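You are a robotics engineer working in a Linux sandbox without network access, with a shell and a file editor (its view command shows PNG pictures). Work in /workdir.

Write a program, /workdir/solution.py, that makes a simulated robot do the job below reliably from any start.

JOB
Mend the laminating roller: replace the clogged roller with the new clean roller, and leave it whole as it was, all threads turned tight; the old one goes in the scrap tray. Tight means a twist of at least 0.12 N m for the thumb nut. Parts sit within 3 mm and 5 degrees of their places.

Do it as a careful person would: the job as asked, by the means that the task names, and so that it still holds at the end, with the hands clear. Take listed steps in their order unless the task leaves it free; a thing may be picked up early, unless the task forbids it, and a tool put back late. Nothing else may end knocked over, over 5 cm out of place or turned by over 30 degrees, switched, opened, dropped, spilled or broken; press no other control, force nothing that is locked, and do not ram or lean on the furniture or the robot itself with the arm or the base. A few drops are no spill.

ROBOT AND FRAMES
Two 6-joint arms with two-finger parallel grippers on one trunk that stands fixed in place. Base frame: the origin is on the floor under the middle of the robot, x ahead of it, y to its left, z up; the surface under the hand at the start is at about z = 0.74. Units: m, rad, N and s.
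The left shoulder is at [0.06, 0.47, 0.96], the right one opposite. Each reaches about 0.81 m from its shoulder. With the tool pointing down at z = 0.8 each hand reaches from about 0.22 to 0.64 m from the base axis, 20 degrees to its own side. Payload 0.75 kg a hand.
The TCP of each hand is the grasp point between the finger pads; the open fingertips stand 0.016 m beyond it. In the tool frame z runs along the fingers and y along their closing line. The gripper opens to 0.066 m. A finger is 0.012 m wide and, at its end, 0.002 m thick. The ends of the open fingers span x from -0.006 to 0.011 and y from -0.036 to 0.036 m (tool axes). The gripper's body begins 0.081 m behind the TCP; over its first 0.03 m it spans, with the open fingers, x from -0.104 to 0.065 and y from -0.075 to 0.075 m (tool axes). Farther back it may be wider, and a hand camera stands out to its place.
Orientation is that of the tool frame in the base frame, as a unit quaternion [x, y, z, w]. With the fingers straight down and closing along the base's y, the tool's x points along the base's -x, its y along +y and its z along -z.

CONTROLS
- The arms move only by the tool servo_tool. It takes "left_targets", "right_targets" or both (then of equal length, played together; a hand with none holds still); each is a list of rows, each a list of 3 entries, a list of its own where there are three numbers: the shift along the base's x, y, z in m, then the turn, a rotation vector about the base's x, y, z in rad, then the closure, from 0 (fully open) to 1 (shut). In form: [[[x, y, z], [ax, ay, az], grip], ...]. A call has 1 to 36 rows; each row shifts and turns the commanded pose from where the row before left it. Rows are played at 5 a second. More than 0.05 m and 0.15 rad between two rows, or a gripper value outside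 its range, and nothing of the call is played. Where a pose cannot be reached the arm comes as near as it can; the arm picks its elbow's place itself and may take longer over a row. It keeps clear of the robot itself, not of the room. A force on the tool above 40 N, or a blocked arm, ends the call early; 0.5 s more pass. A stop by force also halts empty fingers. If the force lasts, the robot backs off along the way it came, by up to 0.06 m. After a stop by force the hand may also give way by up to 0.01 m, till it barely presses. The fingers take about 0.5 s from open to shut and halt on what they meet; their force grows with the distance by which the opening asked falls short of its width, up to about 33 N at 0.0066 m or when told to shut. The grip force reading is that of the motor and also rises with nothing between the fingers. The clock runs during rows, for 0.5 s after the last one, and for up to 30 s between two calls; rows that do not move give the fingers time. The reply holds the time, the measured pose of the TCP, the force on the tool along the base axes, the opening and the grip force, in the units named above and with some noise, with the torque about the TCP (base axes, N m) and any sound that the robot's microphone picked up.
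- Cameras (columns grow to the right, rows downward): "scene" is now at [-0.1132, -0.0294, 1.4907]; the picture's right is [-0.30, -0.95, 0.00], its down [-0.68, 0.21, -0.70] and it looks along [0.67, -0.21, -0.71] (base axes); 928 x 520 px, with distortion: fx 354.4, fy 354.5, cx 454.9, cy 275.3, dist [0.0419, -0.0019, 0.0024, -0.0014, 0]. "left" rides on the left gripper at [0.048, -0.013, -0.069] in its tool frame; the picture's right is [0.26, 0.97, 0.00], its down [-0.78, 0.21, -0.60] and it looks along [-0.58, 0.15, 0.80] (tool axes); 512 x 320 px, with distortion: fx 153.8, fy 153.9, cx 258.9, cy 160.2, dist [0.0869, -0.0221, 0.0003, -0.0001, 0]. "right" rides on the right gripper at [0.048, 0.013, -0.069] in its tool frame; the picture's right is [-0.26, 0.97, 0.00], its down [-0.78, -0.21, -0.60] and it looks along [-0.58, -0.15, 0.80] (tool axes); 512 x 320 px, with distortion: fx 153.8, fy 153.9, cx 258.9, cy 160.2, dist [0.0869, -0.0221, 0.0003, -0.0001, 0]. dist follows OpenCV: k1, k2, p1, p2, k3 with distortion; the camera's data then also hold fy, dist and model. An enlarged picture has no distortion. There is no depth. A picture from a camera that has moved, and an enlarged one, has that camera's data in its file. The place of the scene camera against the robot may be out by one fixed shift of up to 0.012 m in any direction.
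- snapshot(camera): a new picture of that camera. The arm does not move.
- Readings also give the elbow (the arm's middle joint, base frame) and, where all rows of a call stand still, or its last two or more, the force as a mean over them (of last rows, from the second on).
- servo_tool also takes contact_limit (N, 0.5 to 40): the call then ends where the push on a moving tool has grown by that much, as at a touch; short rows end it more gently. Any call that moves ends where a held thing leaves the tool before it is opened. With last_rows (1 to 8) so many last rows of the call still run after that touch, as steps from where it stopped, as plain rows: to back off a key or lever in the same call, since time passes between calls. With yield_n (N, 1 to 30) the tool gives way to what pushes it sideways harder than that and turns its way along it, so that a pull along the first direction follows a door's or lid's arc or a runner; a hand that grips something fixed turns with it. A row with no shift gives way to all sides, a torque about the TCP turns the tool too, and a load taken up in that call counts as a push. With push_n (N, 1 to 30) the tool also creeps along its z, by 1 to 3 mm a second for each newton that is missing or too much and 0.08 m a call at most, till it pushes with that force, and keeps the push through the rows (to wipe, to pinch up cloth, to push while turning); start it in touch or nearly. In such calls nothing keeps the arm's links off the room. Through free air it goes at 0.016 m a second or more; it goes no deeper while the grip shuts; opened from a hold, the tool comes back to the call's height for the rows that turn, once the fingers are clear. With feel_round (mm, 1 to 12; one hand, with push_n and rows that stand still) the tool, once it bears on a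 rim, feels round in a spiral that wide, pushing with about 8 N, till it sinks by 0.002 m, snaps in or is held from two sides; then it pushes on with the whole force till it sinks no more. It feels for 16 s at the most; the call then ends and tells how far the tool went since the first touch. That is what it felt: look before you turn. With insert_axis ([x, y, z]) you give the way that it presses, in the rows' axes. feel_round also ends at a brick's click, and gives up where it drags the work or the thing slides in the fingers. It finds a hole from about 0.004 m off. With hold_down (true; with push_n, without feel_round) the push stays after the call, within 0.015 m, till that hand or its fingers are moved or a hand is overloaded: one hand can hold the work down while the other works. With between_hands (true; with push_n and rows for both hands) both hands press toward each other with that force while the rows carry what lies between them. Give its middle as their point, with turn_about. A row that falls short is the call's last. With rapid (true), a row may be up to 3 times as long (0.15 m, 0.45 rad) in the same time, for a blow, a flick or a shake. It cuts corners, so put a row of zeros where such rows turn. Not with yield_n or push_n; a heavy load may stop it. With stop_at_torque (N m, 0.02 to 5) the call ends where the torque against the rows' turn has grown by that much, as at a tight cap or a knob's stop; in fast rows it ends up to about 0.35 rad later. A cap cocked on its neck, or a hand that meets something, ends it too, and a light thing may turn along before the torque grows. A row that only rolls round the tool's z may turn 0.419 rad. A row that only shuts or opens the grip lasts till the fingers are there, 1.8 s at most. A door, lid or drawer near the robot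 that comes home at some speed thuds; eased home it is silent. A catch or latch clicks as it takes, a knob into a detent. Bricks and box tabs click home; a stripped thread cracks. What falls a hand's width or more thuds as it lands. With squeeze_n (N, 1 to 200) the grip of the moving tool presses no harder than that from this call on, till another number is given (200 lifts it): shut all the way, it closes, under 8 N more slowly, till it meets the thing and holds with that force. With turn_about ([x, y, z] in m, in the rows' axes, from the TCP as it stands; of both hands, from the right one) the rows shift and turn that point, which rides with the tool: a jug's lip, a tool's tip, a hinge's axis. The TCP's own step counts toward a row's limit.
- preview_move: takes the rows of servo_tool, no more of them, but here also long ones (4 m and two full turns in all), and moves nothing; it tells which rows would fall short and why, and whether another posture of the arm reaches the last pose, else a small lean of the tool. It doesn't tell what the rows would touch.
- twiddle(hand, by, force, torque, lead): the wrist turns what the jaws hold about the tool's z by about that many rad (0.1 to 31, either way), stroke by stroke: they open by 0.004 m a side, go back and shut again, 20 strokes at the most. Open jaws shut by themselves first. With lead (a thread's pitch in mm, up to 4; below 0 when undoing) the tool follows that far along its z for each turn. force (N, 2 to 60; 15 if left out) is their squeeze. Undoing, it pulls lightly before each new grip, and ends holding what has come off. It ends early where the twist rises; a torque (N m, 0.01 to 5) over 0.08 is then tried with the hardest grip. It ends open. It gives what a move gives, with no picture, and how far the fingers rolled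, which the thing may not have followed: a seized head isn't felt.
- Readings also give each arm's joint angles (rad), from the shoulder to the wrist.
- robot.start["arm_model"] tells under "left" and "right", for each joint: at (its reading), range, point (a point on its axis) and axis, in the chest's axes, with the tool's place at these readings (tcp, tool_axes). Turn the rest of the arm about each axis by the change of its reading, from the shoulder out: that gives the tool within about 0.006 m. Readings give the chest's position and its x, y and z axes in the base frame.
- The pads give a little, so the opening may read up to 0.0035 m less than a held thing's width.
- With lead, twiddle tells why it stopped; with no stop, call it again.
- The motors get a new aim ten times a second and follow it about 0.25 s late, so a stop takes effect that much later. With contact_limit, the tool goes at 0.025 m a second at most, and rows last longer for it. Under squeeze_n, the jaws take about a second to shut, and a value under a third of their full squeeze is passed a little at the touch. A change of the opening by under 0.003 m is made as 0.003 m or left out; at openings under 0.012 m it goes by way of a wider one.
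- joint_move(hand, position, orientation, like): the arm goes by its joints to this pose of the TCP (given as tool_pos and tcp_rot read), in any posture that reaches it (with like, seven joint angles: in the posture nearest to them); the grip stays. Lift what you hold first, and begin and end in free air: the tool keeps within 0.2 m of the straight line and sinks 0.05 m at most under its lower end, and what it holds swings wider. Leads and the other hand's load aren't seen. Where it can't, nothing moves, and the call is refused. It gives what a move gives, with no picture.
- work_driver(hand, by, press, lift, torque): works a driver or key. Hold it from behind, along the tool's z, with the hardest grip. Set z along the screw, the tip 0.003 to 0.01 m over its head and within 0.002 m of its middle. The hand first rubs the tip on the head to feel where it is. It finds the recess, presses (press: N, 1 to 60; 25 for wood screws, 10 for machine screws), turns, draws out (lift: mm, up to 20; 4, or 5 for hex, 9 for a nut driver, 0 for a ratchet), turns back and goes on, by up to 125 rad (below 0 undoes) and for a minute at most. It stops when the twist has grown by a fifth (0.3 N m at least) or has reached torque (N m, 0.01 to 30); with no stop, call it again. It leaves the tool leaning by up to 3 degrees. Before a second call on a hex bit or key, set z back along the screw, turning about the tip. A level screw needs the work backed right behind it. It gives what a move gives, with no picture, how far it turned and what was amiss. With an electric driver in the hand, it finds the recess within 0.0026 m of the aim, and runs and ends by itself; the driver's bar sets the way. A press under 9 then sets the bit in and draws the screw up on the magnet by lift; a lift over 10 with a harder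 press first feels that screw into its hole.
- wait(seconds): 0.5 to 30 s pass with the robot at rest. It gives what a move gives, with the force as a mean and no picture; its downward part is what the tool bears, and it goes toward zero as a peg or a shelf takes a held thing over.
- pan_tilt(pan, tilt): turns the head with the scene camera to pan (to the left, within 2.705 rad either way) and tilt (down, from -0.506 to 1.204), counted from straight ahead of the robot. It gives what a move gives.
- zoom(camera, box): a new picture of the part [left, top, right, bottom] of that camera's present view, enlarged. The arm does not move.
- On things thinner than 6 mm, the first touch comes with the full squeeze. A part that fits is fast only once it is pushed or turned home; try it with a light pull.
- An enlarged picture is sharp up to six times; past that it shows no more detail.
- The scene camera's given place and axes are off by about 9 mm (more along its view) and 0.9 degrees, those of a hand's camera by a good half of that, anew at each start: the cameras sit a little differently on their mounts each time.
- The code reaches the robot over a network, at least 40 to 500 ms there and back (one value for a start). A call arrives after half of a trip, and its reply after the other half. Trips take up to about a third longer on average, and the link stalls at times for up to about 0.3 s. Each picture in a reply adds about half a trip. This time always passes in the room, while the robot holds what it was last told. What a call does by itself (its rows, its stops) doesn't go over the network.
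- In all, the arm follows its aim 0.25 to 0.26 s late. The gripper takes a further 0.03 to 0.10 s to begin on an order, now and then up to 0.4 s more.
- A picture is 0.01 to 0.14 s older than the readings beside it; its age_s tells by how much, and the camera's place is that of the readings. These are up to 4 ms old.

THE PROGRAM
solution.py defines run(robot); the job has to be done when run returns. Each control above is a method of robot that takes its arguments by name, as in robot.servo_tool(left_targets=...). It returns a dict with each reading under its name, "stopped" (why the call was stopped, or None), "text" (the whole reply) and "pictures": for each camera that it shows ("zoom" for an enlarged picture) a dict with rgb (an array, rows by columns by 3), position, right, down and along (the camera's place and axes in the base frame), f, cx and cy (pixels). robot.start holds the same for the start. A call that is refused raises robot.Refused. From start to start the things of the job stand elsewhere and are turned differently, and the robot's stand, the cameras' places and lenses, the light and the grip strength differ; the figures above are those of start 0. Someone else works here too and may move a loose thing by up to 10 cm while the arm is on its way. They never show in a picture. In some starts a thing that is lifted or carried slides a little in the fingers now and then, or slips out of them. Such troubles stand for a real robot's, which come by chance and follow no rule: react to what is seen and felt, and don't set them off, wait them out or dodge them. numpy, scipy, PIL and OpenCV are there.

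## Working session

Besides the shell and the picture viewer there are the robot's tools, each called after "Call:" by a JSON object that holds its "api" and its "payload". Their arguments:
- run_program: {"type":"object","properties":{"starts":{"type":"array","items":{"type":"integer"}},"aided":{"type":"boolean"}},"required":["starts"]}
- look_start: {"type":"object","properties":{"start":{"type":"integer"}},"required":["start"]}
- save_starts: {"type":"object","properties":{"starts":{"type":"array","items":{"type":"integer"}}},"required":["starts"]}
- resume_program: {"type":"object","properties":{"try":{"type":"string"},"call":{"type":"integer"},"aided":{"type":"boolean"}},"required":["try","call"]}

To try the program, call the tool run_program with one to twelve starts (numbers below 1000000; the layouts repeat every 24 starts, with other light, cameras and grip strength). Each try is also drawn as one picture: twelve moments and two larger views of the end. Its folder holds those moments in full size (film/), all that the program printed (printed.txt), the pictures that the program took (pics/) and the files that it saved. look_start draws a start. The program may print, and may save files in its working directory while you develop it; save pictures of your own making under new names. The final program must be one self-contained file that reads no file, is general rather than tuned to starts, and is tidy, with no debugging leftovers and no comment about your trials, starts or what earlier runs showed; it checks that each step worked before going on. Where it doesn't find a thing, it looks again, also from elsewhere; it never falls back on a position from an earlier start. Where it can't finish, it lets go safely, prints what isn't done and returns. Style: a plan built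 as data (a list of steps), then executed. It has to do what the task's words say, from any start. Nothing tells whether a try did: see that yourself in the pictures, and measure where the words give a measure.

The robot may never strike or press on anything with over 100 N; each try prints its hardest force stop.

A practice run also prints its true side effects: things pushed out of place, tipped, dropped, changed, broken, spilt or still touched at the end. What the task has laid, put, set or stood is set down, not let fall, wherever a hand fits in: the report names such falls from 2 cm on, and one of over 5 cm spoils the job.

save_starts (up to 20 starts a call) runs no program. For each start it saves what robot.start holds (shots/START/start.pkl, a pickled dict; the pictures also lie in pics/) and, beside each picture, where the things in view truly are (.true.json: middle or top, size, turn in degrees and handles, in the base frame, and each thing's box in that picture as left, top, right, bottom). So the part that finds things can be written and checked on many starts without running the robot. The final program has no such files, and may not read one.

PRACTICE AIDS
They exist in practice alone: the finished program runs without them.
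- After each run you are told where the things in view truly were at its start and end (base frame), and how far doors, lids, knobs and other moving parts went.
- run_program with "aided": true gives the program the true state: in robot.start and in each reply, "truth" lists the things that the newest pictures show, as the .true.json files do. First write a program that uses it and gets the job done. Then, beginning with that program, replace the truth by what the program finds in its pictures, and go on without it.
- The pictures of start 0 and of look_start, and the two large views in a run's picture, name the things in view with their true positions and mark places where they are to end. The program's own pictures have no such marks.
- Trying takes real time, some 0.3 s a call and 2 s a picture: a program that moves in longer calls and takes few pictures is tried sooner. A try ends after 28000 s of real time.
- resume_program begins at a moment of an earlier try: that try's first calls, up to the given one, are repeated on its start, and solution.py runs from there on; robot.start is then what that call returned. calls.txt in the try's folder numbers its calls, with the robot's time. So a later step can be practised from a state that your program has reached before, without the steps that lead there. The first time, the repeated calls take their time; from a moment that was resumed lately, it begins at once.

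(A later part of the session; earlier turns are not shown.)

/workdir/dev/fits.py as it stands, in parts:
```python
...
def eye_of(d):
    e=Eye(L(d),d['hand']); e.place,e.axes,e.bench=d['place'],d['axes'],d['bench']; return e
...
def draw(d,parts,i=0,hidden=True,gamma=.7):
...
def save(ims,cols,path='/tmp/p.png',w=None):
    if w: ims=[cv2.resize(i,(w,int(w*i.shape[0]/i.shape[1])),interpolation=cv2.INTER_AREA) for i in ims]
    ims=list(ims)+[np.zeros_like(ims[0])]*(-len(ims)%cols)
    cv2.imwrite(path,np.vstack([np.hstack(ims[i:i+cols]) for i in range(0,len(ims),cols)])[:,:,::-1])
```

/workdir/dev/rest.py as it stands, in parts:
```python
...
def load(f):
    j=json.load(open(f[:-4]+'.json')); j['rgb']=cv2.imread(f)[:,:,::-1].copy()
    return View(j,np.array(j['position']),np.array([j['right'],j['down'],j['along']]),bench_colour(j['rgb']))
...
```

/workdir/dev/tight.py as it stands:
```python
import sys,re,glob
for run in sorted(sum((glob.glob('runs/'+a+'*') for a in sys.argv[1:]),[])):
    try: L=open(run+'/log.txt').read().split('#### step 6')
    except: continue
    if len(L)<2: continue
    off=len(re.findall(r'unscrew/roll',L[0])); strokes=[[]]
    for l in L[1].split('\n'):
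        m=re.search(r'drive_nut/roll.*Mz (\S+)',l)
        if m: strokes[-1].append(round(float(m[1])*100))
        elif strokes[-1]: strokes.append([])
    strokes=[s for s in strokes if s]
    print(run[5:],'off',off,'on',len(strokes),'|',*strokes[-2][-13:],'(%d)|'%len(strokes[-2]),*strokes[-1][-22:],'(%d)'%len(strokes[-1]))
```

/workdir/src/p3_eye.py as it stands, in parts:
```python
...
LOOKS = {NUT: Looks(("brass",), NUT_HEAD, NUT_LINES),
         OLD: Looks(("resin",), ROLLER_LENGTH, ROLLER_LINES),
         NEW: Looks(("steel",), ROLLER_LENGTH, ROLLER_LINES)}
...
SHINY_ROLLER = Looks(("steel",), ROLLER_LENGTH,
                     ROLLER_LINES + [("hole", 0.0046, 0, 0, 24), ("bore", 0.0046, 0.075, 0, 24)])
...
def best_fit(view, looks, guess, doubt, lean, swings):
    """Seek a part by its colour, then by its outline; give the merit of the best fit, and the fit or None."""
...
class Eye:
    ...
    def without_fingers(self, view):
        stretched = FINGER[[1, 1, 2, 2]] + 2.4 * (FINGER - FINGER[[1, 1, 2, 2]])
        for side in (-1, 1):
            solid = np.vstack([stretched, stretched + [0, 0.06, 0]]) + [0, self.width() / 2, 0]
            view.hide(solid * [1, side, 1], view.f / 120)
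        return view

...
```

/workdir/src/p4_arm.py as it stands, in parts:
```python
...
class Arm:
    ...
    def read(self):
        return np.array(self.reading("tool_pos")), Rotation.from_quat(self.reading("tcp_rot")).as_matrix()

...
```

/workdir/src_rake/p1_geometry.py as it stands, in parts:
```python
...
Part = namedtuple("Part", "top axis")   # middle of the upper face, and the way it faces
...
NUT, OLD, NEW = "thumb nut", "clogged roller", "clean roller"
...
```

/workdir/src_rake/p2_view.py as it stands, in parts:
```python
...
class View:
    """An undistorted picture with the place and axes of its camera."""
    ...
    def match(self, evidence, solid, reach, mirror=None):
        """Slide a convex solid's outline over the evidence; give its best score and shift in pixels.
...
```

Call:
{"api": "run_program", "payload": {"starts": [132,133,134,135,136,137,138,139,140,141,142,153]}}

```text
start 132: the program ran to its end; ended at 790 s after 423 calls; force stops 0; side effects: none; picture: runs/041_start132/film.png
truly, at the start (base frame, m): clean roller middle [0.506, 0.054, 0.777], turned 70.0 degrees; thumb nut middle [0.425, 0.07, 0.853], turned -90.0 degrees; clogged roller middle [0.425, 0.07, 0.807], turned -90.0 degrees; scrap top [0.35, 0.19, 0.744], turned -90.0 degrees; scrap tray middle [0.35, 0.19, 0.756], turned -90.0 degrees; roller stand middle [0.515, 0.19, 0.755], turned -90.0 degrees
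truly, at the end (base frame, m): clean roller middle [0.425, 0.07, 0.807], turned 113.0 degrees; thumb nut middle [0.425, 0.07, 0.853], turned 145.0 degrees; clogged roller middle [0.353, 0.197, 0.781], turned 12.0 degrees; scrap top [0.351, 0.189, 0.744], turned -90.0 degrees; vacuum gauge middle [0.303, -0.535, 0.776], turned -90.0 degrees; silicone cup middle [0.305, -0.39, 0.77], turned -90.0 degrees; rag middle [0.569, 0.699, 0.963], its own corners [[0.404, 0.868, 0.964], [0.401, 0.545, 0.963], [0.724, 0.536, 0.964], [0.727, 0.86, 0.963]], 100% lying open; vacuum pot middle [0.46, -0.56, 0.782], turned -90.0 degrees; top tool chest drawer middle [0.469, 0.75, 0.872], slid to 0.0 (shut 0.0, open 0.375); fittings board middle [0.303, -0.62, 0.749], turned -90.0 degrees; gasket middle [0.465, -0.355, 0.749], turned -90.0 degrees
truly, parts that move: top tool chest drawer slides from 0 (shut) to 375 (open) mm: 0 at the start, 0 to 0 on the way, 0 at the end
  fed clean roller hops 1 foot-tip [ 0.8 -1.1 -8.8]
TROUBLE in screw_nut_on call 221 : the thumb nut is not where it was
  fed thumb nut hops 1 foot-tip [-0.3  0.5 -6.6]
DONE calls 423 sim 789 real 850

start 133: the program ran to its end; ended at 732 s after 443 calls; force stops 0; side effects: none; picture: runs/041_start133/film.png
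truly, at the start (base frame, m): clean roller middle [0.541, 0.012, 0.777], turned 169.0 degrees; thumb nut middle [0.425, -0.03, 0.853], turned -90.0 degrees; clogged roller middle [0.425, -0.03, 0.807], turned -90.0 degrees; scrap top [0.35, 0.09, 0.744], turned -90.0 degrees; scrap tray middle [0.35, 0.09, 0.756], turned -90.0 degrees; roller stand middle [0.515, 0.09, 0.755], turned -90.0 degrees; roller leaflet middle [0.714, -0.068, 0.873], turned -92.0 degrees
truly, at the end (base frame, m): clean roller middle [0.425, -0.03, 0.807], turned 162.0 degrees; thumb nut middle [0.425, -0.03, 0.853], turned -132.0 degrees; clogged roller middle [0.352, 0.085, 0.781], turned -47.0 degrees; scrap top [0.35, 0.09, 0.744], turned -90.0 degrees; rag middle [0.569, 0.599, 0.963], its own corners [[0.404, 0.768, 0.964], [0.401, 0.445, 0.963], [0.724, 0.436, 0.964], [0.727, 0.76, 0.963]], 100% lying open; top tool chest drawer middle [0.469, 0.65, 0.872], slid to 0.0 (shut 0.0, open 0.375); silicone cup middle [0.305, -0.49, 0.77], turned -90.0 degrees; vacuum gauge middle [0.303, -0.635, 0.776], turned -90.0 degrees; gasket middle [0.465, -0.455, 0.749], turned -90.0 degrees; second tool chest drawer middle [0.469, 0.65, 0.779], slid to 0.0 (shut 0.0, open 0.375); vacuum pot middle [0.46, -0.66, 0.782], turned -90.0 degrees
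truly, parts that move: top tool chest drawer slides from 0 (shut) to 375 (open) mm: 0 at the start, 0 to 0 on the way, 0 at the end; second tool chest drawer slides from 0 (shut) to 375 (open) mm: 0 at the start, 0 to 0 on the way, 0 at the end
  fed clean roller hops 1 foot-tip [ 0.9 -0.2 -7.8]
  fed thumb nut hops 1 foot-tip [-1.3 -1.6 -7.3]
DONE calls 443 sim 731 real 824

start 134: the program ran to its end; ended at 687 s after 385 calls; force stops 0; side effects: none; picture: runs/041_start134/film.png
truly, at the start (base frame, m): clean roller middle [0.516, 0.091, 0.777], turned 88.0 degrees; thumb nut middle [0.425, 0.07, 0.853], turned -90.0 degrees; clogged roller middle [0.425, 0.07, 0.807], turned -90.0 degrees; scrap top [0.35, 0.19, 0.744], turned -90.0 degrees; scrap tray middle [0.35, 0.19, 0.756], turned -90.0 degrees; silicone cup middle [0.305, -0.39, 0.77], turned -90.0 degrees; gasket middle [0.465, -0.355, 0.749], turned -90.0 degrees; roller leaflet middle [0.712, -0.03, 0.873], turned -93.0 degrees; roller stand middle [0.515, 0.19, 0.755], turned -90.0 degrees
truly, at the end (base frame, m): clean roller middle [0.425, 0.07, 0.807], turned 111.0 degrees; thumb nut middle [0.425, 0.07, 0.853], turned 140.0 degrees; clogged roller middle [0.342, 0.191, 0.781], turned 11.0 degrees; scrap top [0.351, 0.189, 0.744], turned -90.0 degrees; vacuum gauge middle [0.303, -0.535, 0.776], turned -90.0 degrees; silicone cup middle [0.305, -0.39, 0.77], turned -90.0 degrees; rag middle [0.569, 0.699, 0.963], its own corners [[0.403, 0.868, 0.964], [0.401, 0.545, 0.963], [0.724, 0.536, 0.964], [0.726, 0.86, 0.963]], 100% lying open; vacuum pot middle [0.46, -0.56, 0.782], turned -90.0 degrees; top tool chest drawer middle [0.469, 0.75, 0.872],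 slid to 0.0 (shut 0.0, open 0.375); fittings board middle [0.303, -0.62, 0.749], turned -90.0 degrees; gasket middle [0.465, -0.355, 0.749], turned -90.0 degrees
truly, parts that move: top tool chest drawer slides from 0 (shut) to 375 (open) mm: 0 at the start, 0 to 0 on the way, 0 at the end
  fed clean roller hops 1 foot-tip [ 0.9 -0.1 -8.1]
  fed thumb nut hops 1 foot-tip [-0.6 -0.3 -7.7]
DONE calls 385 sim 686 real 742

start 135: the program ran to its end; ended at 659 s after 422 calls; force stops 0; side effects: none; picture: runs/041_start135/film.png
truly, at the start (base frame, m): clean roller middle [0.309, -0.167, 0.777], turned 165.0 degrees; thumb nut middle [0.475, -0.08, 0.853], turned -90.0 degrees; clogged roller middle [0.475, -0.08, 0.807], turned -90.0 degrees; scrap top [0.443, 0.044, 0.744], turned -95.0 degrees; scrap tray middle [0.443, 0.044, 0.756], turned -95.0 degrees; roller stand middle [0.565, 0.04, 0.755], turned -90.0 degrees; silicone cup middle [0.355, -0.54, 0.77], turned -90.0 degrees; roller leaflet middle [0.724, -0.118, 0.873], turned -87.0 degrees
truly, at the end (base frame, m): clean roller middle [0.475, -0.08, 0.807], turned -70.0 degrees; thumb nut middle [0.475, -0.08, 0.853], turned 140.0 degrees; clogged roller middle [0.445, 0.042, 0.781], turned -146.0 degrees; scrap top [0.443, 0.044, 0.744], turned -95.0 degrees; top tool chest drawer middle [0.519, 0.6, 0.872], slid to 0.0 (shut 0.0, open 0.375); rag middle [0.619, 0.549, 0.963], its own corners [[0.454, 0.718, 0.964], [0.451, 0.395, 0.963], [0.774, 0.386, 0.964], [0.777, 0.71, 0.963]], 100% lying open; silicone cup middle [0.355, -0.54, 0.77], turned -90.0 degrees; vacuum gauge middle [0.353, -0.685, 0.776], turned -90.0 degrees; second tool chest drawer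 middle [0.519, 0.6, 0.779], slid to 0.0 (shut 0.0, open 0.375); gasket middle [0.515, -0.505, 0.749], turned -90.0 degrees
truly, parts that move: top tool chest drawer slides from 0 (shut) to 375 (open) mm: 0 at the start, 0 to 0 on the way, 0 at the end; second tool chest drawer slides from 0 (shut) to 375 (open) mm: 0 at the start, 0 to 0 on the way, 0 at the end
  fed clean roller hops 1 foot-tip [ 0.3  0.5 -8.6]
  fed thumb nut hops 1 foot-tip [-0.3 -0.7 -8. ]
DONE calls 422 sim 658 real 768

start 136: the program ran to its end; ended at 716 s after 448 calls; force stops 0; side effects: none; picture: runs/041_start136/film.png
truly, at the start (base frame, m): clean roller middle [0.297, -0.064, 0.777], turned -69.0 degrees; thumb nut middle [0.425, -0.08, 0.853], turned -90.0 degrees; clogged roller middle [0.425, -0.08, 0.807], turned -90.0 degrees; scrap top [0.35, 0.04, 0.744], turned -90.0 degrees; scrap tray middle [0.35, 0.04, 0.756], turned -90.0 degrees; roller stand middle [0.515, 0.04, 0.755], turned -90.0 degrees
truly, at the end (base frame, m): clean roller middle [0.425, -0.08, 0.807], turned -37.0 degrees; thumb nut middle [0.425, -0.08, 0.853], turned 151.0 degrees; clogged roller middle [0.358, 0.036, 0.781], turned -180.0 degrees; scrap top [0.35, 0.04, 0.744], turned -90.0 degrees; rag middle [0.569, 0.549, 0.963], its own corners [[0.403, 0.718, 0.964], [0.401, 0.395, 0.963], [0.724, 0.386, 0.964], [0.726, 0.71, 0.963]], 100% lying open; top tool chest drawer middle [0.469, 0.6, 0.872], slid to 0.0 (shut 0.0, open 0.375); silicone cup middle [0.305, -0.54, 0.77], turned -90.0 degrees; second tool chest drawer middle [0.469, 0.6, 0.779], slid to 0.0 (shut 0.0, open 0.375); gasket middle [0.465, -0.505, 0.749], turned -90.0 degrees; vacuum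 gauge middle [0.303, -0.685, 0.776], turned -90.0 degrees; vacuum pot middle [0.46, -0.71, 0.782], turned -90.0 degrees
truly, parts that move: top tool chest drawer slides from 0 (shut) to 375 (open) mm: 0 at the start, 0 to 0 on the way, 0 at the end; second tool chest drawer slides from 0 (shut) to 375 (open) mm: 0 at the start, 0 to 0 on the way, 0 at the end
  fed clean roller hops 1 foot-tip [ 0.1  0.2 -7.4]
  fed thumb nut hops 1 foot-tip [-1.3 -1.3 -6.8]
DONE calls 448 sim 716 real 781

start 137: the program ran to its end; ended at 693 s after 498 calls; force stops 0; side effects: none; picture: runs/041_start137/film.png
truly, at the start (base frame, m): clean roller middle [0.305, -0.056, 0.777], turned -62.0 degrees; thumb nut middle [0.425, 0.02, 0.853], turned -90.0 degrees; clogged roller middle [0.425, 0.02, 0.807], turned -90.0 degrees; scrap top [0.35, 0.14, 0.744], turned -90.0 degrees; scrap tray middle [0.35, 0.14, 0.756], turned -90.0 degrees; roller stand middle [0.515, 0.14, 0.755], turned -90.0 degrees; silicone cup middle [0.305, -0.44, 0.77], turned -90.0 degrees; gasket middle [0.465, -0.405, 0.749], turned -90.0 degrees
truly, at the end (base frame, m): clean roller middle [0.425, 0.02, 0.807], turned -86.0 degrees; thumb nut middle [0.425, 0.02, 0.853], turned 94.0 degrees; clogged roller middle [0.367, 0.147, 0.781], turned -22.0 degrees; scrap top [0.35, 0.14, 0.744], turned -90.0 degrees; rag middle [0.569, 0.649, 0.963], its own corners [[0.403, 0.818, 0.964], [0.401, 0.495, 0.963], [0.724, 0.486, 0.964], [0.726, 0.81, 0.963]], 100% lying open; vacuum gauge middle [0.303, -0.585, 0.776], turned -90.0 degrees; silicone cup middle [0.305, -0.44, 0.77], turned -90.0 degrees; top tool chest drawer middle [0.469, 0.7, 0.872], slid to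 0.0 (shut 0.0, open 0.375); gasket middle [0.465, -0.405, 0.749], turned -90.0 degrees; vacuum pot middle [0.46, -0.61, 0.782], turned -90.0 degrees; fittings board middle [0.303, -0.67, 0.749], turned -90.0 degrees; second tool chest drawer middle [0.469, 0.7, 0.779], slid to 0.0 (shut 0.0, open 0.375)
truly, parts that move: top tool chest drawer slides from 0 (shut) to 375 (open) mm: 0 at the start, 0 to 0 on the way, 0 at the end; second tool chest drawer slides from 0 (shut) to 375 (open) mm: 0 at the start, 0 to 0 on the way, 0 at the end
  fed clean roller hops 1 foot-tip [ 0.6 -1.7 -7.5]
  fed thumb nut hops 3 foot-tip [-1.2  1.1 -5.9]
DONE calls 498 sim 693 real 858

start 138: the program ran to its end; ended at 743 s after 465 calls; force stops 0; side effects: none; picture: runs/041_start138/film.png
truly, at the start (base frame, m): clean roller middle [0.629, 0.111, 0.777], turned 140.0 degrees; thumb nut middle [0.475, -0.08, 0.853], turned -90.0 degrees; clogged roller middle [0.475, -0.08, 0.807], turned -90.0 degrees; scrap top [0.4, 0.04, 0.744], turned -90.0 degrees; top tool chest drawer middle [0.519, 0.6, 0.872], slid to 0.0 (shut 0.0, open 0.375); rag middle [0.619, 0.549, 0.963], its own corners [[0.454, 0.718, 0.964], [0.451, 0.395, 0.963], [0.774, 0.386, 0.964], [0.777, 0.71, 0.963]], 100% lying open; second tool chest drawer middle [0.519, 0.6, 0.779], slid to 0.0 (shut 0.0, open 0.375); third tool chest drawer middle [0.519, 0.6, 0.685], slid to 0.0 (shut 0.0, open 0.375); scrap tray middle [0.4, 0.04, 0.756], turned -90.0 degrees
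truly, at the end (base frame, m): clean roller middle [0.475, -0.08, 0.807], turned 61.0 degrees; thumb nut middle [0.475, -0.08, 0.853], turned 143.0 degrees; clogged roller middle [0.403, 0.046, 0.781], turned 1.0 degrees; scrap top [0.4, 0.04, 0.744], turned -90.0 degrees; top tool chest drawer middle [0.519, 0.6, 0.872], slid to 0.0 (shut 0.0, open 0.375); rag middle [0.619, 0.549, 0.963], its own corners [[0.454, 0.718, 0.964], [0.451, 0.395, 0.963], [0.774, 0.386, 0.964], [0.777, 0.71, 0.963]], 100% lying open; silicone cup middle [0.355, -0.54, 0.77], turned -90.0 degrees; vacuum gauge middle [0.353, -0.685, 0.776], turned -90.0 degrees; second tool chest drawer middle [0.519, 0.6, 0.779], slid to 0.0 (shut 0.0, open 0.375); gasket middle [0.515, -0.505, 0.749], turned -90.0 degrees
truly, parts that move: top tool chest drawer slides from 0 (shut) to 375 (open) mm: 0 at the start, 0 to 0 on the way, 0 at the end; second tool chest drawer slides from 0 (shut) to 375 (open) mm: 0 at the start, 0 to 0 on the way, 0 at the end; third tool chest drawer slides from 0 (shut) to 375 (open) mm: 0 at the start, 0 to 0 on the way, 0 at the end
TROUBLE in put_clean_roller_on call 198 : the clean roller met something on its way down
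  fed clean roller hops 2 foot-tip [ 0.2  0.8 -6.1]
  fed thumb nut hops 1 foot-tip [-1.3 -0.8 -8.9]
DONE calls 465 sim 742 real 829

start 139: the program ran to its end; ended at 576 s after 373 calls; force stops 0; side effects: none; picture: runs/041_start139/film.png
truly, at the start (base frame, m): clean roller middle [0.495, -0.071, 0.777], turned -8.0 degrees; thumb nut middle [0.475, -0.13, 0.853], turned -90.0 degrees; clogged roller middle [0.475, -0.13, 0.807], turned -90.0 degrees; scrap top [0.4, -0.01, 0.744], turned -90.0 degrees; scrap tray middle [0.4, -0.01, 0.756], turned -90.0 degrees; roller stand middle [0.565, -0.01, 0.755], turned -90.0 degrees
truly, at the end (base frame, m): clean roller middle [0.475, -0.13, 0.807], turned 109.0 degrees; thumb nut middle [0.475, -0.13, 0.853], turned 143.0 degrees; clogged roller middle [0.408, -0.001, 0.781], turned -136.0 degrees; scrap top [0.4, -0.01, 0.744], turned -90.0 degrees; top tool chest drawer middle [0.519, 0.55, 0.872], slid to 0.0 (shut 0.0, open 0.375); rag middle [0.619, 0.499, 0.963], its own corners [[0.454, 0.668, 0.964], [0.451, 0.345, 0.963], [0.774, 0.336, 0.964], [0.777, 0.66, 0.963]], 100% lying open; silicone cup middle [0.355, -0.59, 0.77], turned -90.0 degrees; second tool chest drawer middle [0.519, 0.55, 0.779], slid to 0.0 (shut 0.0, open 0.375); gasket middle [0.515, -0.555, 0.749], turned -90.0 degrees; vacuum gauge middle [0.353, -0.735, 0.776], turned -90.0 degrees
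truly, parts that move: top tool chest drawer slides from 0 (shut) to 375 (open) mm: 0 at the start, 0 to 0 on the way, 0 at the end; second tool chest drawer slides from 0 (shut) to 375 (open) mm: 0 at the start, 0 to 0 on the way, 0 at the end
  fed clean roller hops 1 foot-tip [ 0.6  0.5 -7.5]
  fed thumb nut hops 1 foot-tip [ 1.6  0.3 -3.4]
DONE calls 373 sim 576 real 704

start 140: the program ran to its end; ended at 902 s after 486 calls; force stops 0; side effects: none; picture: runs/041_start140/film.png
truly, at the start (base frame, m): clean roller middle [0.563, 0.256, 0.777], turned -131.0 degrees; thumb nut middle [0.425, 0.07, 0.853], turned -90.0 degrees; clogged roller middle [0.425, 0.07, 0.807], turned -90.0 degrees; scrap top [0.543, 0.054, 0.744], turned -167.0 degrees; roller stand middle [0.515, 0.19, 0.755], turned -90.0 degrees; scrap tray middle [0.543, 0.054, 0.756], turned -167.0 degrees; roller leaflet middle [0.729, 0.04, 0.873], turned -90.0 degrees
truly, at the end (base frame, m): clean roller middle [0.425, 0.07, 0.807], turned 111.0 degrees; thumb nut middle [0.425, 0.07, 0.853], turned 85.0 degrees; clogged roller middle [0.546, 0.068, 0.781], turned -101.0 degrees; scrap top [0.543, 0.053, 0.744], turned -167.0 degrees; vacuum gauge middle [0.303, -0.535, 0.776], turned -90.0 degrees; silicone cup middle [0.305, -0.39, 0.77], turned -90.0 degrees; rag middle [0.569, 0.699, 0.963], its own corners [[0.404, 0.868, 0.964], [0.401, 0.545, 0.963], [0.724, 0.536, 0.964], [0.727, 0.86, 0.963]], 100% lying open; vacuum pot middle [0.46, -0.56, 0.782], turned -90.0 degrees; top tool chest drawer middle [0.469, 0.75, 0.872], slid to 0.0 (shut 0.0, open 0.375); fittings board middle [0.303, -0.62, 0.749], turned -90.0 degrees; gasket middle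 [0.465, -0.355, 0.749], turned -90.0 degrees
truly, parts that move: top tool chest drawer slides from 0 (shut) to 375 (open) mm: 0 at the start, 0 to 0 on the way, 0 at the end
  fed clean roller hops 1 foot-tip [ 0.1 -0.6 -7. ]
TROUBLE in screw_nut_on call 215 : the thumb nut is not where it was
  fed thumb nut hops 1 foot-tip [-0.5  1.4 -6.8]
DONE calls 486 sim 901 real 1011

start 141: the program ran to its end; ended at 766 s after 410 calls; force stops 0; side effects: none; picture: runs/041_start141/film.png
truly, at the start (base frame, m): clean roller middle [0.516, 0.1, 0.777], turned 91.0 degrees; thumb nut middle [0.425, 0.07, 0.853], turned -90.0 degrees; clogged roller middle [0.425, 0.07, 0.807], turned -90.0 degrees; scrap top [0.35, 0.19, 0.744], turned -90.0 degrees; scrap tray middle [0.35, 0.19, 0.756], turned -90.0 degrees; roller stand middle [0.515, 0.19, 0.755], turned -90.0 degrees; silicone cup middle [0.305, -0.39, 0.77], turned -90.0 degrees
truly, at the end (base frame, m): clean roller middle [0.425, 0.07, 0.807], turned 103.0 degrees; thumb nut middle [0.425, 0.07, 0.853], turned -57.0 degrees; clogged roller middle [0.358, 0.181, 0.781], turned 6.0 degrees; scrap top [0.35, 0.19, 0.744], turned -90.0 degrees; vacuum gauge middle [0.303, -0.535, 0.776], turned -90.0 degrees; silicone cup middle [0.305, -0.39, 0.77], turned -90.0 degrees; rag middle [0.569, 0.699, 0.963], its own corners [[0.403, 0.868, 0.964], [0.401, 0.545, 0.963], [0.724, 0.536, 0.964], [0.726, 0.86, 0.963]], 100% lying open; vacuum pot middle [0.46, -0.56, 0.782], turned -90.0 degrees; top tool chest drawer middle [0.469, 0.75, 0.872], slid to 0.0 (shut 0.0, open 0.375); fittings board middle [0.303, -0.62, 0.749], turned -90.0 degrees; gasket middle [0.465, -0.355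, 0.749], turned -90.0 degrees
truly, parts that move: top tool chest drawer slides from 0 (shut) to 375 (open) mm: 0 at the start, 0 to 0 on the way, 0 at the end
  fed clean roller hops 1 foot-tip [ 0.8 -0.9 -6.6]
  fed thumb nut hops 1 foot-tip [-1.4  0.5 -5.4]
DONE calls 410 sim 765 real 890

start 142: the program ran to its end; ended at 697 s after 391 calls; force stops 0; side effects: none; picture: runs/041_start142/film.png
truly, at the start (base frame, m): clean roller middle [0.56, 0.055, 0.777], turned -114.0 degrees; thumb nut middle [0.525, -0.13, 0.853], turned -90.0 degrees; clogged roller middle [0.525, -0.13, 0.807], turned -90.0 degrees; scrap top [0.45, -0.01, 0.744], turned -90.0 degrees; top tool chest drawer middle [0.569, 0.55, 0.872], slid to 0.0 (shut 0.0, open 0.375); rag middle [0.669, 0.499, 0.963], its own corners [[0.504, 0.668, 0.964], [0.501, 0.345, 0.963], [0.824, 0.336, 0.964], [0.827, 0.66, 0.963]], 100% lying open; second tool chest drawer middle [0.569, 0.55, 0.779], slid to 0.0 (shut 0.0, open 0.375); third tool chest drawer middle [0.569, 0.55, 0.685], slid to 0.0 (shut 0.0, open 0.375); scrap tray middle [0.45, -0.01, 0.756], turned -90.0 degrees
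truly, at the end (base frame, m): clean roller middle [0.525, -0.13, 0.807], turned 140.0 degrees; thumb nut middle [0.525, -0.13, 0.853], turned 111.0 degrees; clogged roller middle [0.449, -0.009, 0.781], turned -54.0 degrees; scrap top [0.45, -0.01, 0.744], turned -90.0 degrees; top tool chest drawer middle [0.569, 0.55, 0.872], slid to 0.0 (shut 0.0, open 0.375); silicone cup middle [0.405, -0.59, 0.77], turned -90.0 degrees; rag middle [0.669, 0.499, 0.963], its own corners [[0.504, 0.668, 0.964], [0.501, 0.345, 0.963], [0.824, 0.336, 0.964], [0.827, 0.66, 0.963]], 100% lying open; second tool chest drawer middle [0.569, 0.55, 0.779], slid to 0.0 (shut 0.0, open 0.375); vacuum gauge middle [0.403, -0.735, 0.776], turned -90.0 degrees; gasket middle [0.565, -0.555, 0.749], turned -90.0 degrees
truly, parts that move: top tool chest drawer slides from 0 (shut) to 375 (open) mm: 0 at the start, 0 to 0 on the way, 0 at the end; second tool chest drawer slides from 0 (shut) to 375 (open) mm: 0 at the start, 0 to 0 on the way, 0 at the end; third tool chest drawer slides from 0 (shut) to 375 (open) mm: 0 at the start, 0 to 0 on the way, 0 at the end
  fed clean roller hops 1 foot-tip [ -1.3   1.9 -12.9]
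TROUBLE in screw_nut_on call 217 : the thumb nut is not where it was
  fed thumb nut hops 1 foot-tip [ 0.4  0.2 -5.1]
DONE calls 391 sim 697 real 765

start 153: the program ran to its end; ended at 897 s after 617 calls; force stops 0; side effects: none; picture: runs/041_start153/film.png
truly, at the start (base frame, m): clean roller middle [0.568, 0.041, 0.752], turned 31.0 degrees; thumb nut middle [0.425, -0.03, 0.853], turned -90.0 degrees; clogged roller middle [0.425, -0.03, 0.807], turned -90.0 degrees; scrap top [0.394, 0.074, 0.744], turned -171.0 degrees; scrap tray middle [0.394, 0.074, 0.756], turned -171.0 degrees; roller stand middle [0.525, 0.108, 0.755], turned -67.0 degrees; silicone cup middle [0.305, -0.49, 0.77], turned -90.0 degrees
truly, at the end (base frame, m): clean roller middle [0.425, -0.03, 0.807], turned -143.0 degrees; thumb nut middle [0.425, -0.03, 0.853], turned 149.0 degrees; clogged roller middle [0.398, 0.069, 0.781], turned -128.0 degrees; scrap top [0.394, 0.074, 0.744], turned -171.0 degrees; rag middle [0.569, 0.599, 0.963], its own corners [[0.403, 0.768, 0.964], [0.401, 0.445, 0.963], [0.724, 0.436, 0.964], [0.726, 0.76, 0.963]], 100% lying open; top tool chest drawer middle [0.469, 0.65, 0.872], slid to 0.0 (shut 0.0, open 0.375); silicone cup middle [0.305, -0.49, 0.77], turned -90.0 degrees; vacuum gauge middle [0.303, -0.635, 0.776], turned -90.0 degrees; gasket middle [0.465, -0.455, 0.749], turned -90.0 degrees; second tool chest drawer middle [0.469, 0.65, 0.779], slid to 0.0 (shut 0.0, open 0.375); vacuum pot middle [0.46, -0.66, 0.782], turned -90.0 degrees
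truly, parts that move: top tool chest drawer slides from 0 (shut) to 375 (open) mm: 0 at the start, 0 to 0 on the way, 0 at the end; second tool chest drawer slides from 0 (shut) to 375 (open) mm: 0 at the start, 0 to 0 on the way, 0 at the end
TROUBLE in put_clean_roller_on call 273 : the clean roller has shifted in the fingers
  fed clean roller hops 1 foot-tip [ 1.2 -0.6 -7.5]
TROUBLE in screw_nut_on call 394 : the thumb nut slipped out of the fingers
  fed thumb nut hops 1 foot-tip [-1.7 -1.2 -8.7]
DONE calls 617 sim 897 real 1110
```

```bash
cd /workdir; python3 dev/tight.py 041 | cut -c1-200; for d in runs/041_*; do echo -n "${d##*start}: "; grep "  calib" $d/log.txt | awk '{printf "%s%s ", substr($2,1,1),$3}'; echo; done; grep -B22 -A8 "met something" runs/041_start138/log.txt | sed 's/  */ /g' | cut -c1-200
```

```text
041_start132 off 8 on 8 | 7 9 10 11 22 25 29 (7)| 26 32 (2)
041_start133 off 8 on 9 | 9 6 5 10 15 25 23 27 26 29 (10)| 17 16 23 27 36 (5)
041_start134 off 8 on 8 | 9 10 7 8 25 25 26 27 29 (9)| 25 34 (2)
041_start135 off 8 on 8 | 4 5 4 9 8 9 19 21 25 28 (10)| 27 25 40 (3)
041_start136 off 8 on 8 | 11 10 12 10 6 16 11 25 23 26 29 (11)| 29 (1)
041_start137 off 8 on 8 | 7 8 9 9 11 20 17 11 26 26 25 26 31 (14)| 34 (1)
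041_start138 off 8 on 8 | 5 7 8 12 14 10 19 25 25 26 27 26 40 (18)| 32 (1)
041_start139 off 8 on 8 | 12 7 10 7 12 10 22 29 (8)| 28 (1)
041_start140 off 8 on 8 | 7 10 5 8 9 10 22 27 31 (9)| 32 (1)
041_start141 off 8 on 9 | 8 12 23 27 29 (5)| 27 36 (2)
041_start142 off 8 on 8 | 10 9 8 9 7 11 27 19 30 (9)| 32 (1)
041_start153 off 8 on 8 | 7 12 7 6 5 9 19 21 26 29 (10)| 29 (1)
132: l0.93 
133: r0.96 l0.97 
134: l0.00 l0.96 
135: r0.88 r0.98 
136: r0.88 r0.97 l0.95 
137: l0.74 l0.88 l0.97 
138: r0.95 l0.97 
139: r0.90 
140: l0.91 
141: l0.94 
142: r0.92 
153: r0.95 l0.00 l0.97 
180 315 l grip/settle [637.5 99.4 780.1] F [4.0, -4.3, -1.1] Mz 0.06 w 0.0477 
181 316 l grip/settle [636.8 99.8 779.9] F [-6.1, 4.8, 0.9] Mz 0.0 w 0.0477 
182 318 l grip/settle [635.7 99.6 776.2] F [-3.4, 3.1, 0.7] Mz 0.04 w 0.0477 
183 319 l grip/jaws [637.6 98.4 779.2] F [5.0, -5.5, 2.5] Mz 0.0 w 0.0195 
 < grip left clean roller tilt 0.75 axis [ 0. 0. 57.3] ok score 0.59 q [-43.2 70.7 37.8 52.9 51.6 -79.3] offset [ -9.2 -10.6 -8. ]
184 321 l pick/move [636.3 100. 821.2] F [-1.3, 0.3, -1.8] Mz -0.02 w 0.0186 
 fit 27 ('steel',) off None top None axis None foot None agree 0.00
 fit 28 ('steel',) off [16.4 1.1 8.5] top [ -2.1 1.1 -11.4] axis [-48. 4.5 -31. ] foot [60.7 -4.8 29.1] agree 0.88
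187 328 l travel/move [635.8 100.5 928.9] F [-1.2, 0.0, -2.9] Mz -0.02 w 0.0186 
188 333 l travel/move [ 334.5 -102.1 935.1] F [-0.4, -5.5, -1.5] Mz 0.02 w 0.0174 
189 335 l travel/move [337.9 -95.7 858.3] F [0.8, 0.3, -0.4] Mz -0.04 w 0.0174 
 look 8 axle [475. -79.5] tray [404.3 41. ] stand [567. 42.] {'thumb': [411.0, -347.0, 747.0], 'clogg': [409.0, 48.0, 778.0]}
 fit 29 ('steel',) off [ 7.4 -0.7 -14.7] top [ 5.3 0.4 -26.1] axis [-41.3 0.9 -39.7] foot [59.3 -0.7 25.9] agree 0.99
192 339 l travel/move [374.3 -99.3 852.4] F [0.4, -3.4, -1.2] Mz 0.0 w 0.0174 
 look 9 axle [475. -79.5] tray [404.3 41. ] stand [567. 42.] {'thumb': [411.0, -347.0, 747.0], 'clogg?': [409.0, 48.0, 778.0]}
 fit 30 ('steel',) off [ 0.1 -0.2 -0.3] top [ 5.4 0.2 -26.4] axis [-40.9 0.7 -40.1] foot [59. -0.6 26.1] agree 0.94
195 343 l travel/move [374. -99.1 854.4] F [0.6, -0.8, -1.4] Mz -0.01 w 0.0174 
196 345 l place/move [ 403. -107.5 812.8] F [-1.0, 0.8, -0.8] Mz -0.03 w 0.0174 
> lower
197 346 l lower/move [ 403.3 -111.6 810.8] F [1.5, -4.1, -0.1] Mz 0.04 w 0.0174 
198 348 l lower/move [ 402.6 -110.3 810.5] F [1.0, -6.2, -0.3] Mz 0.02 w 0.0174 
 < lower above 18.4
## TROUBLE in put_clean_roller_on call 198 : the clean roller met something on its way down
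199 350 l let_go/jaws [ 402.7 -110.4 810.8] F [1.4, -3.0, -1.2] Mz -0.02 w 0.0474 
200 352 l let_go/move [ 376.8 -102.5 878.1] F [2.3, -5.0, -0.7] Mz 0.01 w 0.0474 
201 354 l travel/move [376.4 -99. 925.3] F [-0.7, 3.5, -1.2] Mz -0.01 w 0.0474 
202 362 l travel/move [ 327.6 469.1 1123.2] F [1.7, 0.0, -0.5] Mz 0.0 w 0.0474 
203 364 l travel/move [ 330.9 468.8 1121.1] F [0.2, -0.5, -0.4] Mz 0.04 w 0.0474 
204 364 l park/park [ 328.4 468.9 1114.5] F [-2.0, -0.4, -2.7] Mz 0.02 w 0.0474 
 look 10 axle [475. -79.5] tray [405.2 40.3] stand [567. 42.] {'thumb': [411.0, -347.0, 747.0], 'clogg': [408.0, 48.0, 778.0], 'clean': [402.0, -83.0, 778.0]}
> grip
```

```bash
cd /workdir && grep -B42 "^184 321" runs/041_start138/log.txt | sed 's/  */ /g' | cut -c1-200; cat dev/fits.py
```

```text
153 270 l travel/move [372.5 20.2 862.9] F [-2.0, 3.3, -0.7] Mz 0.05 w 0.0237 
 look 5 axle [475. -79.5] tray [404.3 41. ] stand [567. 42.] {'clean': [634.0, 113.0, 778.0], 'thumb': [411.0, -347.0, 747.0]}
 fit 23 ('resin',) off [ 0.7 -0. -0.4] top [-15.6 0.3 -20.6] axis [-37.3 0.3 -43.5] foot [33.2 -0.2 36.4] agree 1.00
156 274 l travel/move [372.3 21. 860.8] F [0.2, -0.9, -1.1] Mz -0.06 w 0.0237 
157 276 l place/move [397.1 32.4 815.9] F [-1.3, 1.8, -1.8] Mz -0.02 w 0.0237 
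> lower
158 278 l lower/move [398.1 28.6 811.3] F [0.5, -0.6, -0.1] Mz -0.03 w 0.0237 
159 279 l lower/move [398.6 28.3 810.2] F [1.4, -1.0, -0.2] Mz 0.03 w 0.0237 
160 281 l lower/move [397.7 28.6 804.1] F [-0.5, 0.9, -1.9] Mz -0.03 w 0.0237 
161 283 l lower/move [397.7 28.8 800.4] F [-0.2, 0.9, -1.0] Mz -0.03 w 0.0237 
162 284 l lower/move [398.8 27. 800.1] F [0.3, -1.3, 0.9] Mz -0.02 w 0.0237 
163 286 l lower/move [399.7 26. 799.7] F [-0.3, -1.3, 3.2] Mz -0.01 w 0.0237 
164 288 l lower/move [398. 27.5 799.9] F [1.7, -3.3, -0.8] Mz -0.06 w 0.0237 
 < lower above 3.1
165 290 l let_go/jaws [397.9 27.6 799.9] F [3.0, -3.7, -2.0] Mz -0.05 w 0.0477 
166 292 l let_go/move [374.7 15.5 868.5] F [-1.5, 3.8, -0.7] Mz 0.0 w 0.0477 
 look 6 axle [475. -79.5] tray [404.3 41. ] stand [567. 42.] {'clean': [634.0, 113.0, 778.0], 'thumb': [411.0, -347.0, 747.0], 'clogg?': [404.0, 41.0, 782.0]}
#### step 5 slide the clean roller on the axle call 167
 look 7 axle [475. -79.5] tray [404.3 41. ] stand [567. 42.] {'clean': [634.0, 113.0, 778.0], 'thumb': [411.0, -347.0, 747.0], 'clogg?': [404.0, 41.0, 782.0]}
> grip
169 296 l grip/jaws [374.8 15.1 869. ] F [-0.3, 1.8, 0.3] Mz -0.01 w 0.0477 
170 298 l travel/move [375. 14.2 928.8] F [1.6, -4.7, -0.1] Mz -0.04 w 0.0477 
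171 302 l travel/move [596.1 98.7 929.2] F [-1.3, 2.2, 0.1] Mz 0.04 w 0.0477 
172 305 l travel/move [597.3 96.7 851.7] F [2.5, -3.3, -1.1] Mz 0.01 w 0.0477 
> sight
 fit 24 ('steel',) off [ -0.6 -10.3 23.8] top [ 1.8 -9.8 67.2] axis [-40.5 0.8 -40.5] foot [ 54.9 -10.9 120.2] agree 0.74
 < sight [644.5 96.6 802.8] lean [-1.6 0.4 0. ]
174 308 l grip/move [630.9 93.4 804.3] F [1.7, -1.0, -1.3] Mz 0.02 w 0.0477 
> sight
 fit 25 ('steel',) off [ 0.7 6.7 -3. ] top [-8.5 7.3 7.6] axis [-38.3 0.5 -42.7] foot [41.6 6.7 63.4] agree 0.68
 < sight [640.7 102.7 804.4] lean [-2. 1.3 0. ]
176 310 l grip/move [640.8 102.4 791.2] F [-6.1, 6.4, 0.7] Mz 0.0 w 0.0477 
> sight
 fit 26 ('steel',) off [ 4.3 -2.3 -4. ] top [ -4.7 -2. -13.6] axis [-36.3 -2.1 -44.3] foot [42.7 0.7 44.4] agree 0.62
 < sight [636.3 99.9 804.7] lean [-6. 3. 0.]
178 312 l grip/settle [636.5 98.5 777.3] F [3.6, -4.1, -1.8] Mz 0.08 w 0.0477 
179 314 l grip/settle [636. 101.5 775.4] F [-3.9, 3.8, 0.1] Mz -0.01 w 0.0477 
180 315 l grip/settle [637.5 99.4 780.1] F [4.0, -4.3, -1.1] Mz 0.06 w 0.0477 
181 316 l grip/settle [636.8 99.8 779.9] F [-6.1, 4.8, 0.9] Mz 0.0 w 0.0477 
182 318 l grip/settle [635.7 99.6 776.2] F [-3.4, 3.1, 0.7] Mz 0.04 w 0.0477 
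183 319 l grip/jaws [637.6 98.4 779.2] F [5.0, -5.5, 2.5] Mz 0.0 w 0.0195 
 < grip left clean roller tilt 0.75 axis [ 0. 0. 57.3] ok score 0.59 q [-43.2 70.7 37.8 52.9 51.6 -79.3] offset [ -9.2 -10.6 -8. ]
184 321 l pick/move [636.3 100. 821.2] F [-1.3, 0.3, -1.8] Mz -0.02 w 0.0186 
"""replay saved fits: from dev.fits import *"""
import pickle,glob,sys,time
exec(''.join(open('/workdir/src/'+f).read() for f in ('p1_geometry.py','p2_view.py','p3_eye.py')))
np.set_printoptions(precision=1,suppress=True,linewidth=200)
class L:
    def __init__(s,d): s.d=d; s.i=0; s.state={d['hand']+'_gripper_width':d['width']}
    def zoom(s,*a):
        p=s.d['pics'][min(s.i,len(s.d['pics'])-1)]; s.i+=1; return p
def looks_of(d):
    c=d['colours']
    if d.get('whole'): return WHOLE_NUT
    if d.get('shiny'): return SHINY_ROLLER
    if c[0]=='brass': return NUT_ON_ROLLER if len(c)>1 else LOOKS[NUT]
    return LOOKS[OLD] if c[0]=='resin' else LOOKS[NEW]
def eye_of(d):
    e=Eye(L(d),d['hand']); e.place,e.axes,e.bench=d['place'],d['axes'],d['bench']; return e
def replay(f,guess=None,**kk):
    d=pickle.load(open(f,'rb')); e=eye_of(d); k=dict(d['k']); k.update(kk)
    if len(d['pics'])<3: k.pop('fine',None)
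    return d,e,e.measure(looks_of(d),guess or Part(*d['guess']),d['doubt'],**k)
def draw(d,parts,i=0,hidden=True,gamma=.7):
    e=eye_of(d); v=View(d['pics'][i],e.place,e.axes,e.bench); e.without_fingers(v)
    im=(255*(v.rgb/255.)**gamma).astype(np.uint8).copy()
    if hidden: im[v.hidden>0,2]=110
    for r,col in zip(parts,((0,255,0),(255,0,0),(255,255,0))):
        if r is None: continue
        P,_,ok=outline(looks_of(d).lines,Part(*r),v.place)
        for p in v.project(P[ok]): cv2.circle(im,(int(p[0]*16),int(p[1]*16)),14,col,-1,cv2.LINE_AA,4)
    return im,v
def save(ims,cols,path='/tmp/p.png',w=None):
    if w: ims=[cv2.resize(i,(w,int(w*i.shape[0]/i.shape[1])),interpolation=cv2.INTER_AREA) for i in ims]
    ims=list(ims)+[np.zeros_like(ims[0])]*(-len(ims)%cols)
    cv2.imwrite(path,np.vstack([np.hstack(ims[i:i+cols]) for i in range(0,len(ims),cols)])[:,:,::-1])
```

```bash
cd /workdir && python3 - <<'EOF'
from dev.fits import *
ims=[]
for n in range(24,30):
    d=pickle.load(open(f'runs/041_start138/fit{n:03d}.pkl','rb'))
    ims.append(draw(d,[d['r'],d['guess']],hidden=False)[0])
save(ims,3)
EOF
```

```text
(no output)
```

View /tmp/p.png

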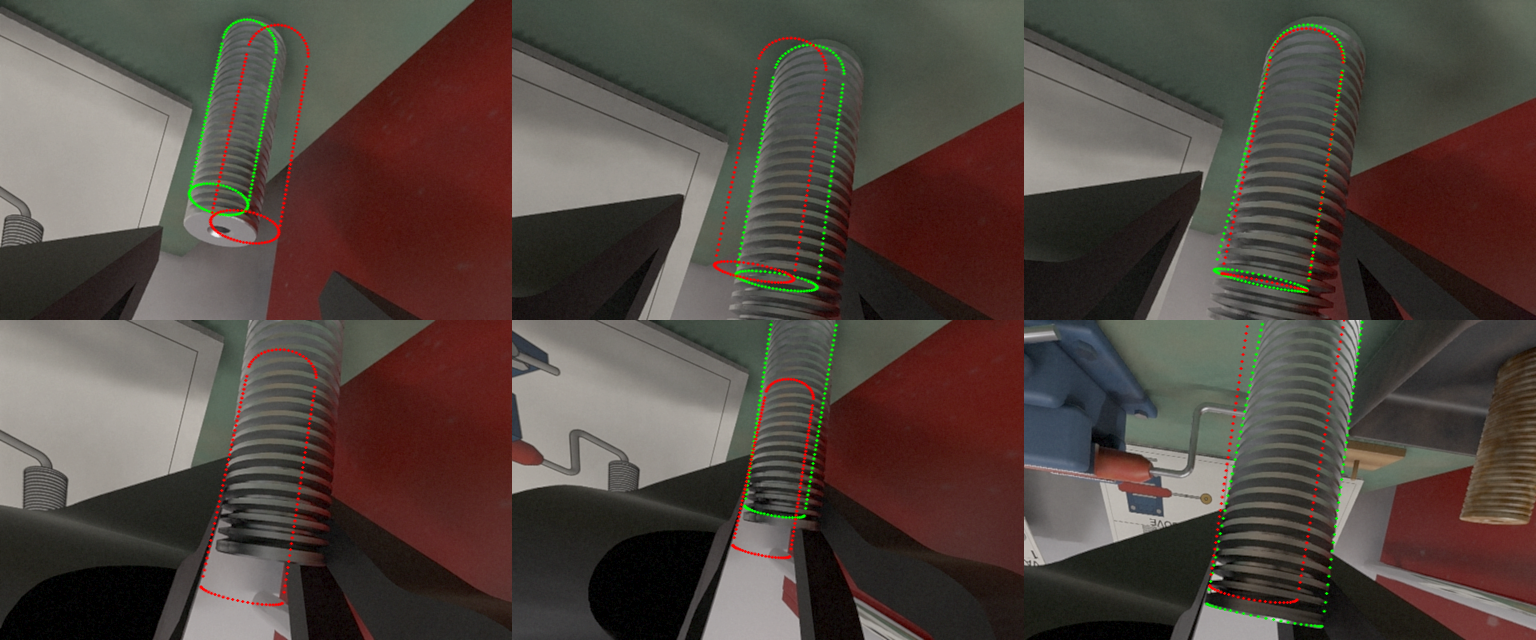

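```bash
cd /workdir && cat > dev/standing.py <<'EOF'
from dev.fits import *
import re
def sights(run):
    L=open(run+'/log.txt').read().split('\n'); out=[]
    for i,l in enumerate(L):
        m=re.match(r"  fit (\d+) \('steel',\)",l)
        if m and L[i-1].startswith('> sight'):
            f=f'{run}/fit{int(m[1]):03d}.pkl'; d=pickle.load(open(f,'rb'))
            if not d.get('shiny') and 'swings' not in d['k']: out.append((f,d))
    return out
if __name__=='__main__':
  res=[]
  for run in sorted(sum((glob.glob('runs/'+a+'*') for a in sys.argv[2:]),[])):
    for f,d in sights(run):
        e=eye_of(d); v=e.without_fingers(View(d['pics'][0],e.place,e.axes,e.bench)); g=Part(*d['guess']); r=[]
        for looks in (LOOKS[NEW],SHINY_ROLLER):
            t=time.time(); m,p=best_fit(v,looks,g,d['doubt'],.1,((0,0,0),)); r.append((m,p,time.time()-t))
        res.append((f,d['doubt'],[(m,p and tuple(p),t) for m,p,t in r]))
  pickle.dump(res,open(sys.argv[1],'wb'))
EOF
(timeout 570 python3 -m dev.standing /tmp/s1.pkl 041 037 > /tmp/b1 2>&1 & timeout 570 python3 -m dev.standing /tmp/s2.pkl 040 036 038 > /tmp/b2 2>&1; wait); cat /tmp/b1 /tmp/b2; cat > dev/standing2.py <<'EOF'
import pickle,numpy as np
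np.set_printoptions(precision=1,suppress=True)
R=pickle.load(open('/tmp/s1.pkl','rb'))+pickle.load(open('/tmp/s2.pkl','rb')); n=0
for f,doubt,(a,b) in R:
    if a[1] is None or b[1] is None or np.linalg.norm(a[1][0]-b[1][0])>.0015:
        print(f[5:],doubt,'%.2f %.2f'%(a[0],b[0]),a[1] is not None and b[1] is not None and (b[1][0]-a[1][0])*1000); n+=1
print(n,len(R),np.mean([r[2][0][2] for r in R]),np.mean([r[2][1][2] for r in R]))
print(np.percentile([r[2][0][0] for r in R],[1,5,25,50,75]),np.percentile([r[2][1][0] for r in R],[1,5,25,50,75])*100)
EOF
python3 dev/standing2.py
```

```text
037_start108/fit037.pkl 0.004 0.99 0.91 [-0.5  0.2 -3.4]
037_start109/fit038.pkl 0.004 1.01 1.03 [ 3.1  0.7 -9.2]
037_start109/fit042.pkl 0.004 1.10 1.05 [-0. -0. -2.]
037_start110/fit037.pkl 0.004 0.83 0.82 [ 0.2  0.  -1.8]
037_start111/fit042.pkl 0.004 1.06 1.01 [-0.3 -0.4 -6.6]
037_start111/fit043.pkl 0.004 0.98 0.95 [-0.2 -0.3 -2.7]
037_start112/fit038.pkl 0.004 1.00 0.95 [-0.9 -0.2 -4.7]
037_start112/fit039.pkl 0.004 0.97 0.93 [-0.6 -0.2 -6.2]
037_start112/fit041.pkl 0.004 0.95 0.94 [ 2.   0.4 -0.5]
037_start112/fit042.pkl 0.004 0.96 0.94 [0.3 0.1 3.4]
037_start112/fit044.pkl 0.004 1.02 0.96 [-0.5 -0.1 -7.6]
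037_start112/fit045.pkl 0.004 0.97 0.96 [0.1 0.  1.5]
037_start113/fit024.pkl 0.025 1.11 0.97 [ 5.  -0.1  4.8]
037_start113/fit036.pkl 0.004 0.96 0.93 [-0.4  0.1 -3.8]
037_start113/fit039.pkl 0.004 0.95 0.94 [-1.1  0.2 -7.3]
037_start113/fit040.pkl 0.004 0.94 0.91 [-0.7  0.1 -9.9]
037_start113/fit042.pkl 0.004 0.97 0.91 [-0.6  0.1 -4.4]
037_start113/fit043.pkl 0.004 0.91 0.89 [-1.   0.1 -9.1]
037_start113/fit045.pkl 0.004 0.98 0.95 [-0.7  0.1 -4.4]
037_start113/fit046.pkl 0.004 0.96 0.92 [ 0.7 -0.2  3.6]
037_start113/fit048.pkl 0.004 0.95 0.92 [-0.5  0.1 -3.2]
037_start114/fit024.pkl 0.025 1.06 1.15 [-3.6  0.2 -0.6]
037_start114/fit025.pkl 0.008 1.07 1.16 [1.5 0.  2. ]
037_start115/fit036.pkl 0.004 0.93 0.93 [ 1.8  0.1 -5.8]
037_start116/fit040.pkl 0.004 0.95 0.89 [ 0.1 -0.   1.6]
037_start117/fit039.pkl 0.004 0.89 0.88 [-0.7  0.1 -6. ]
037_start118/fit036.pkl 0.004 1.00 1.00 [ 1.2 -0.  -4.4]
037_start119/fit038.pkl 0.004 0.96 0.98 [-0.7 -0.3 -5.8]
037_start119/fit039.pkl 0.004 0.96 0.96 [0.1 0.1 1.5]
041_start138/fit024.pkl 0.025 1.01 1.16 [  0.7   1.6 -32.1]
041_start138/fit025.pkl 0.008 0.86 1.05 [  0.6  -1.3 -16.4]
041_start138/fit026.pkl 0.004 0.82 0.88 [6.4 0.5 0.5]
041_start138/fit031.pkl 0.025 1.02 1.17 [-2.9  0.3 -4.2]
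041_start142/fit024.pkl 0.025 1.17 1.12 [-3.3 -0.7  4.7]
036_start101/fit033.pkl 0.01 1.11 1.08 [ 1.8 -0.3 -2.5]
036_start102/fit041.pkl 0.008 1.17 1.22 [-3.  -0.7  2.9]
036_start102/fit042.pkl 0.004 1.05 1.21 [-2.5 -0.5  1.2]
036_start104/fit025.pkl 0.008 1.10 1.18 [-1.  -0.1  3.8]
036_start104/fit031.pkl 0.004 0.95 1.15 [-0.2  0.1 -2. ]
038_start102/fit042.pkl 0.004 0.98 0.94 [-0.9 -0.1 -9.3]
038_start104/fit025.pkl 0.008 1.22 1.23 [-3.  -0.2  3.6]
038_start104/fit031.pkl 0.004 0.97 1.11 [ 1.3  0.3 -1. ]
038_start104/fit041.pkl 0.004 0.95 0.96 [-0.1 -0.   2.2]
038_start106/fit036.pkl 0.004 0.96 0.98 [ 1.4  0.4 -2.9]
038_start106/fit037.pkl 0.004 0.98 0.96 [-0.  -0.1 -1.5]
038_start83/fit024.pkl 0.025 1.07 1.11 [-2.2  0.2  2.8]
038_start83/fit038.pkl 0.004 0.96 0.93 [-0.   0.1  2. ]
038_start83/fit040.pkl 0.004 0.97 0.94 [-0.   0.1  2. ]
038_start93/fit036.pkl 0.004 1.01 0.92 [-0.6  0.1 -5.8]
038_start93/fit037.pkl 0.004 0.90 0.88 [ 0.7 -0.2  5. ]
038_start99/fit026.pkl 0.004 1.07 1.15 [ 1.2 -0.2 -1.2]
040_start122/fit028.pkl 0.008 1.13 1.13 [-1.2  0.2  1.2]
040_start125/fit025.pkl 0.008 1.16 1.12 [-2.5  0.8  2.3]
040_start125/fit026.pkl 0.004 0.97 1.14 [-1.5  0.3 -0.2]
040_start131/fit026.pkl 0.004 1.00 1.13 [-0.6  0.2 -1.7]
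55 320 0.24984803348779677 0.6203481629490852
[0.9 0.9 1.  1.1 1.2] [ 87.5  90.7 110.  114.8 117.9]
```

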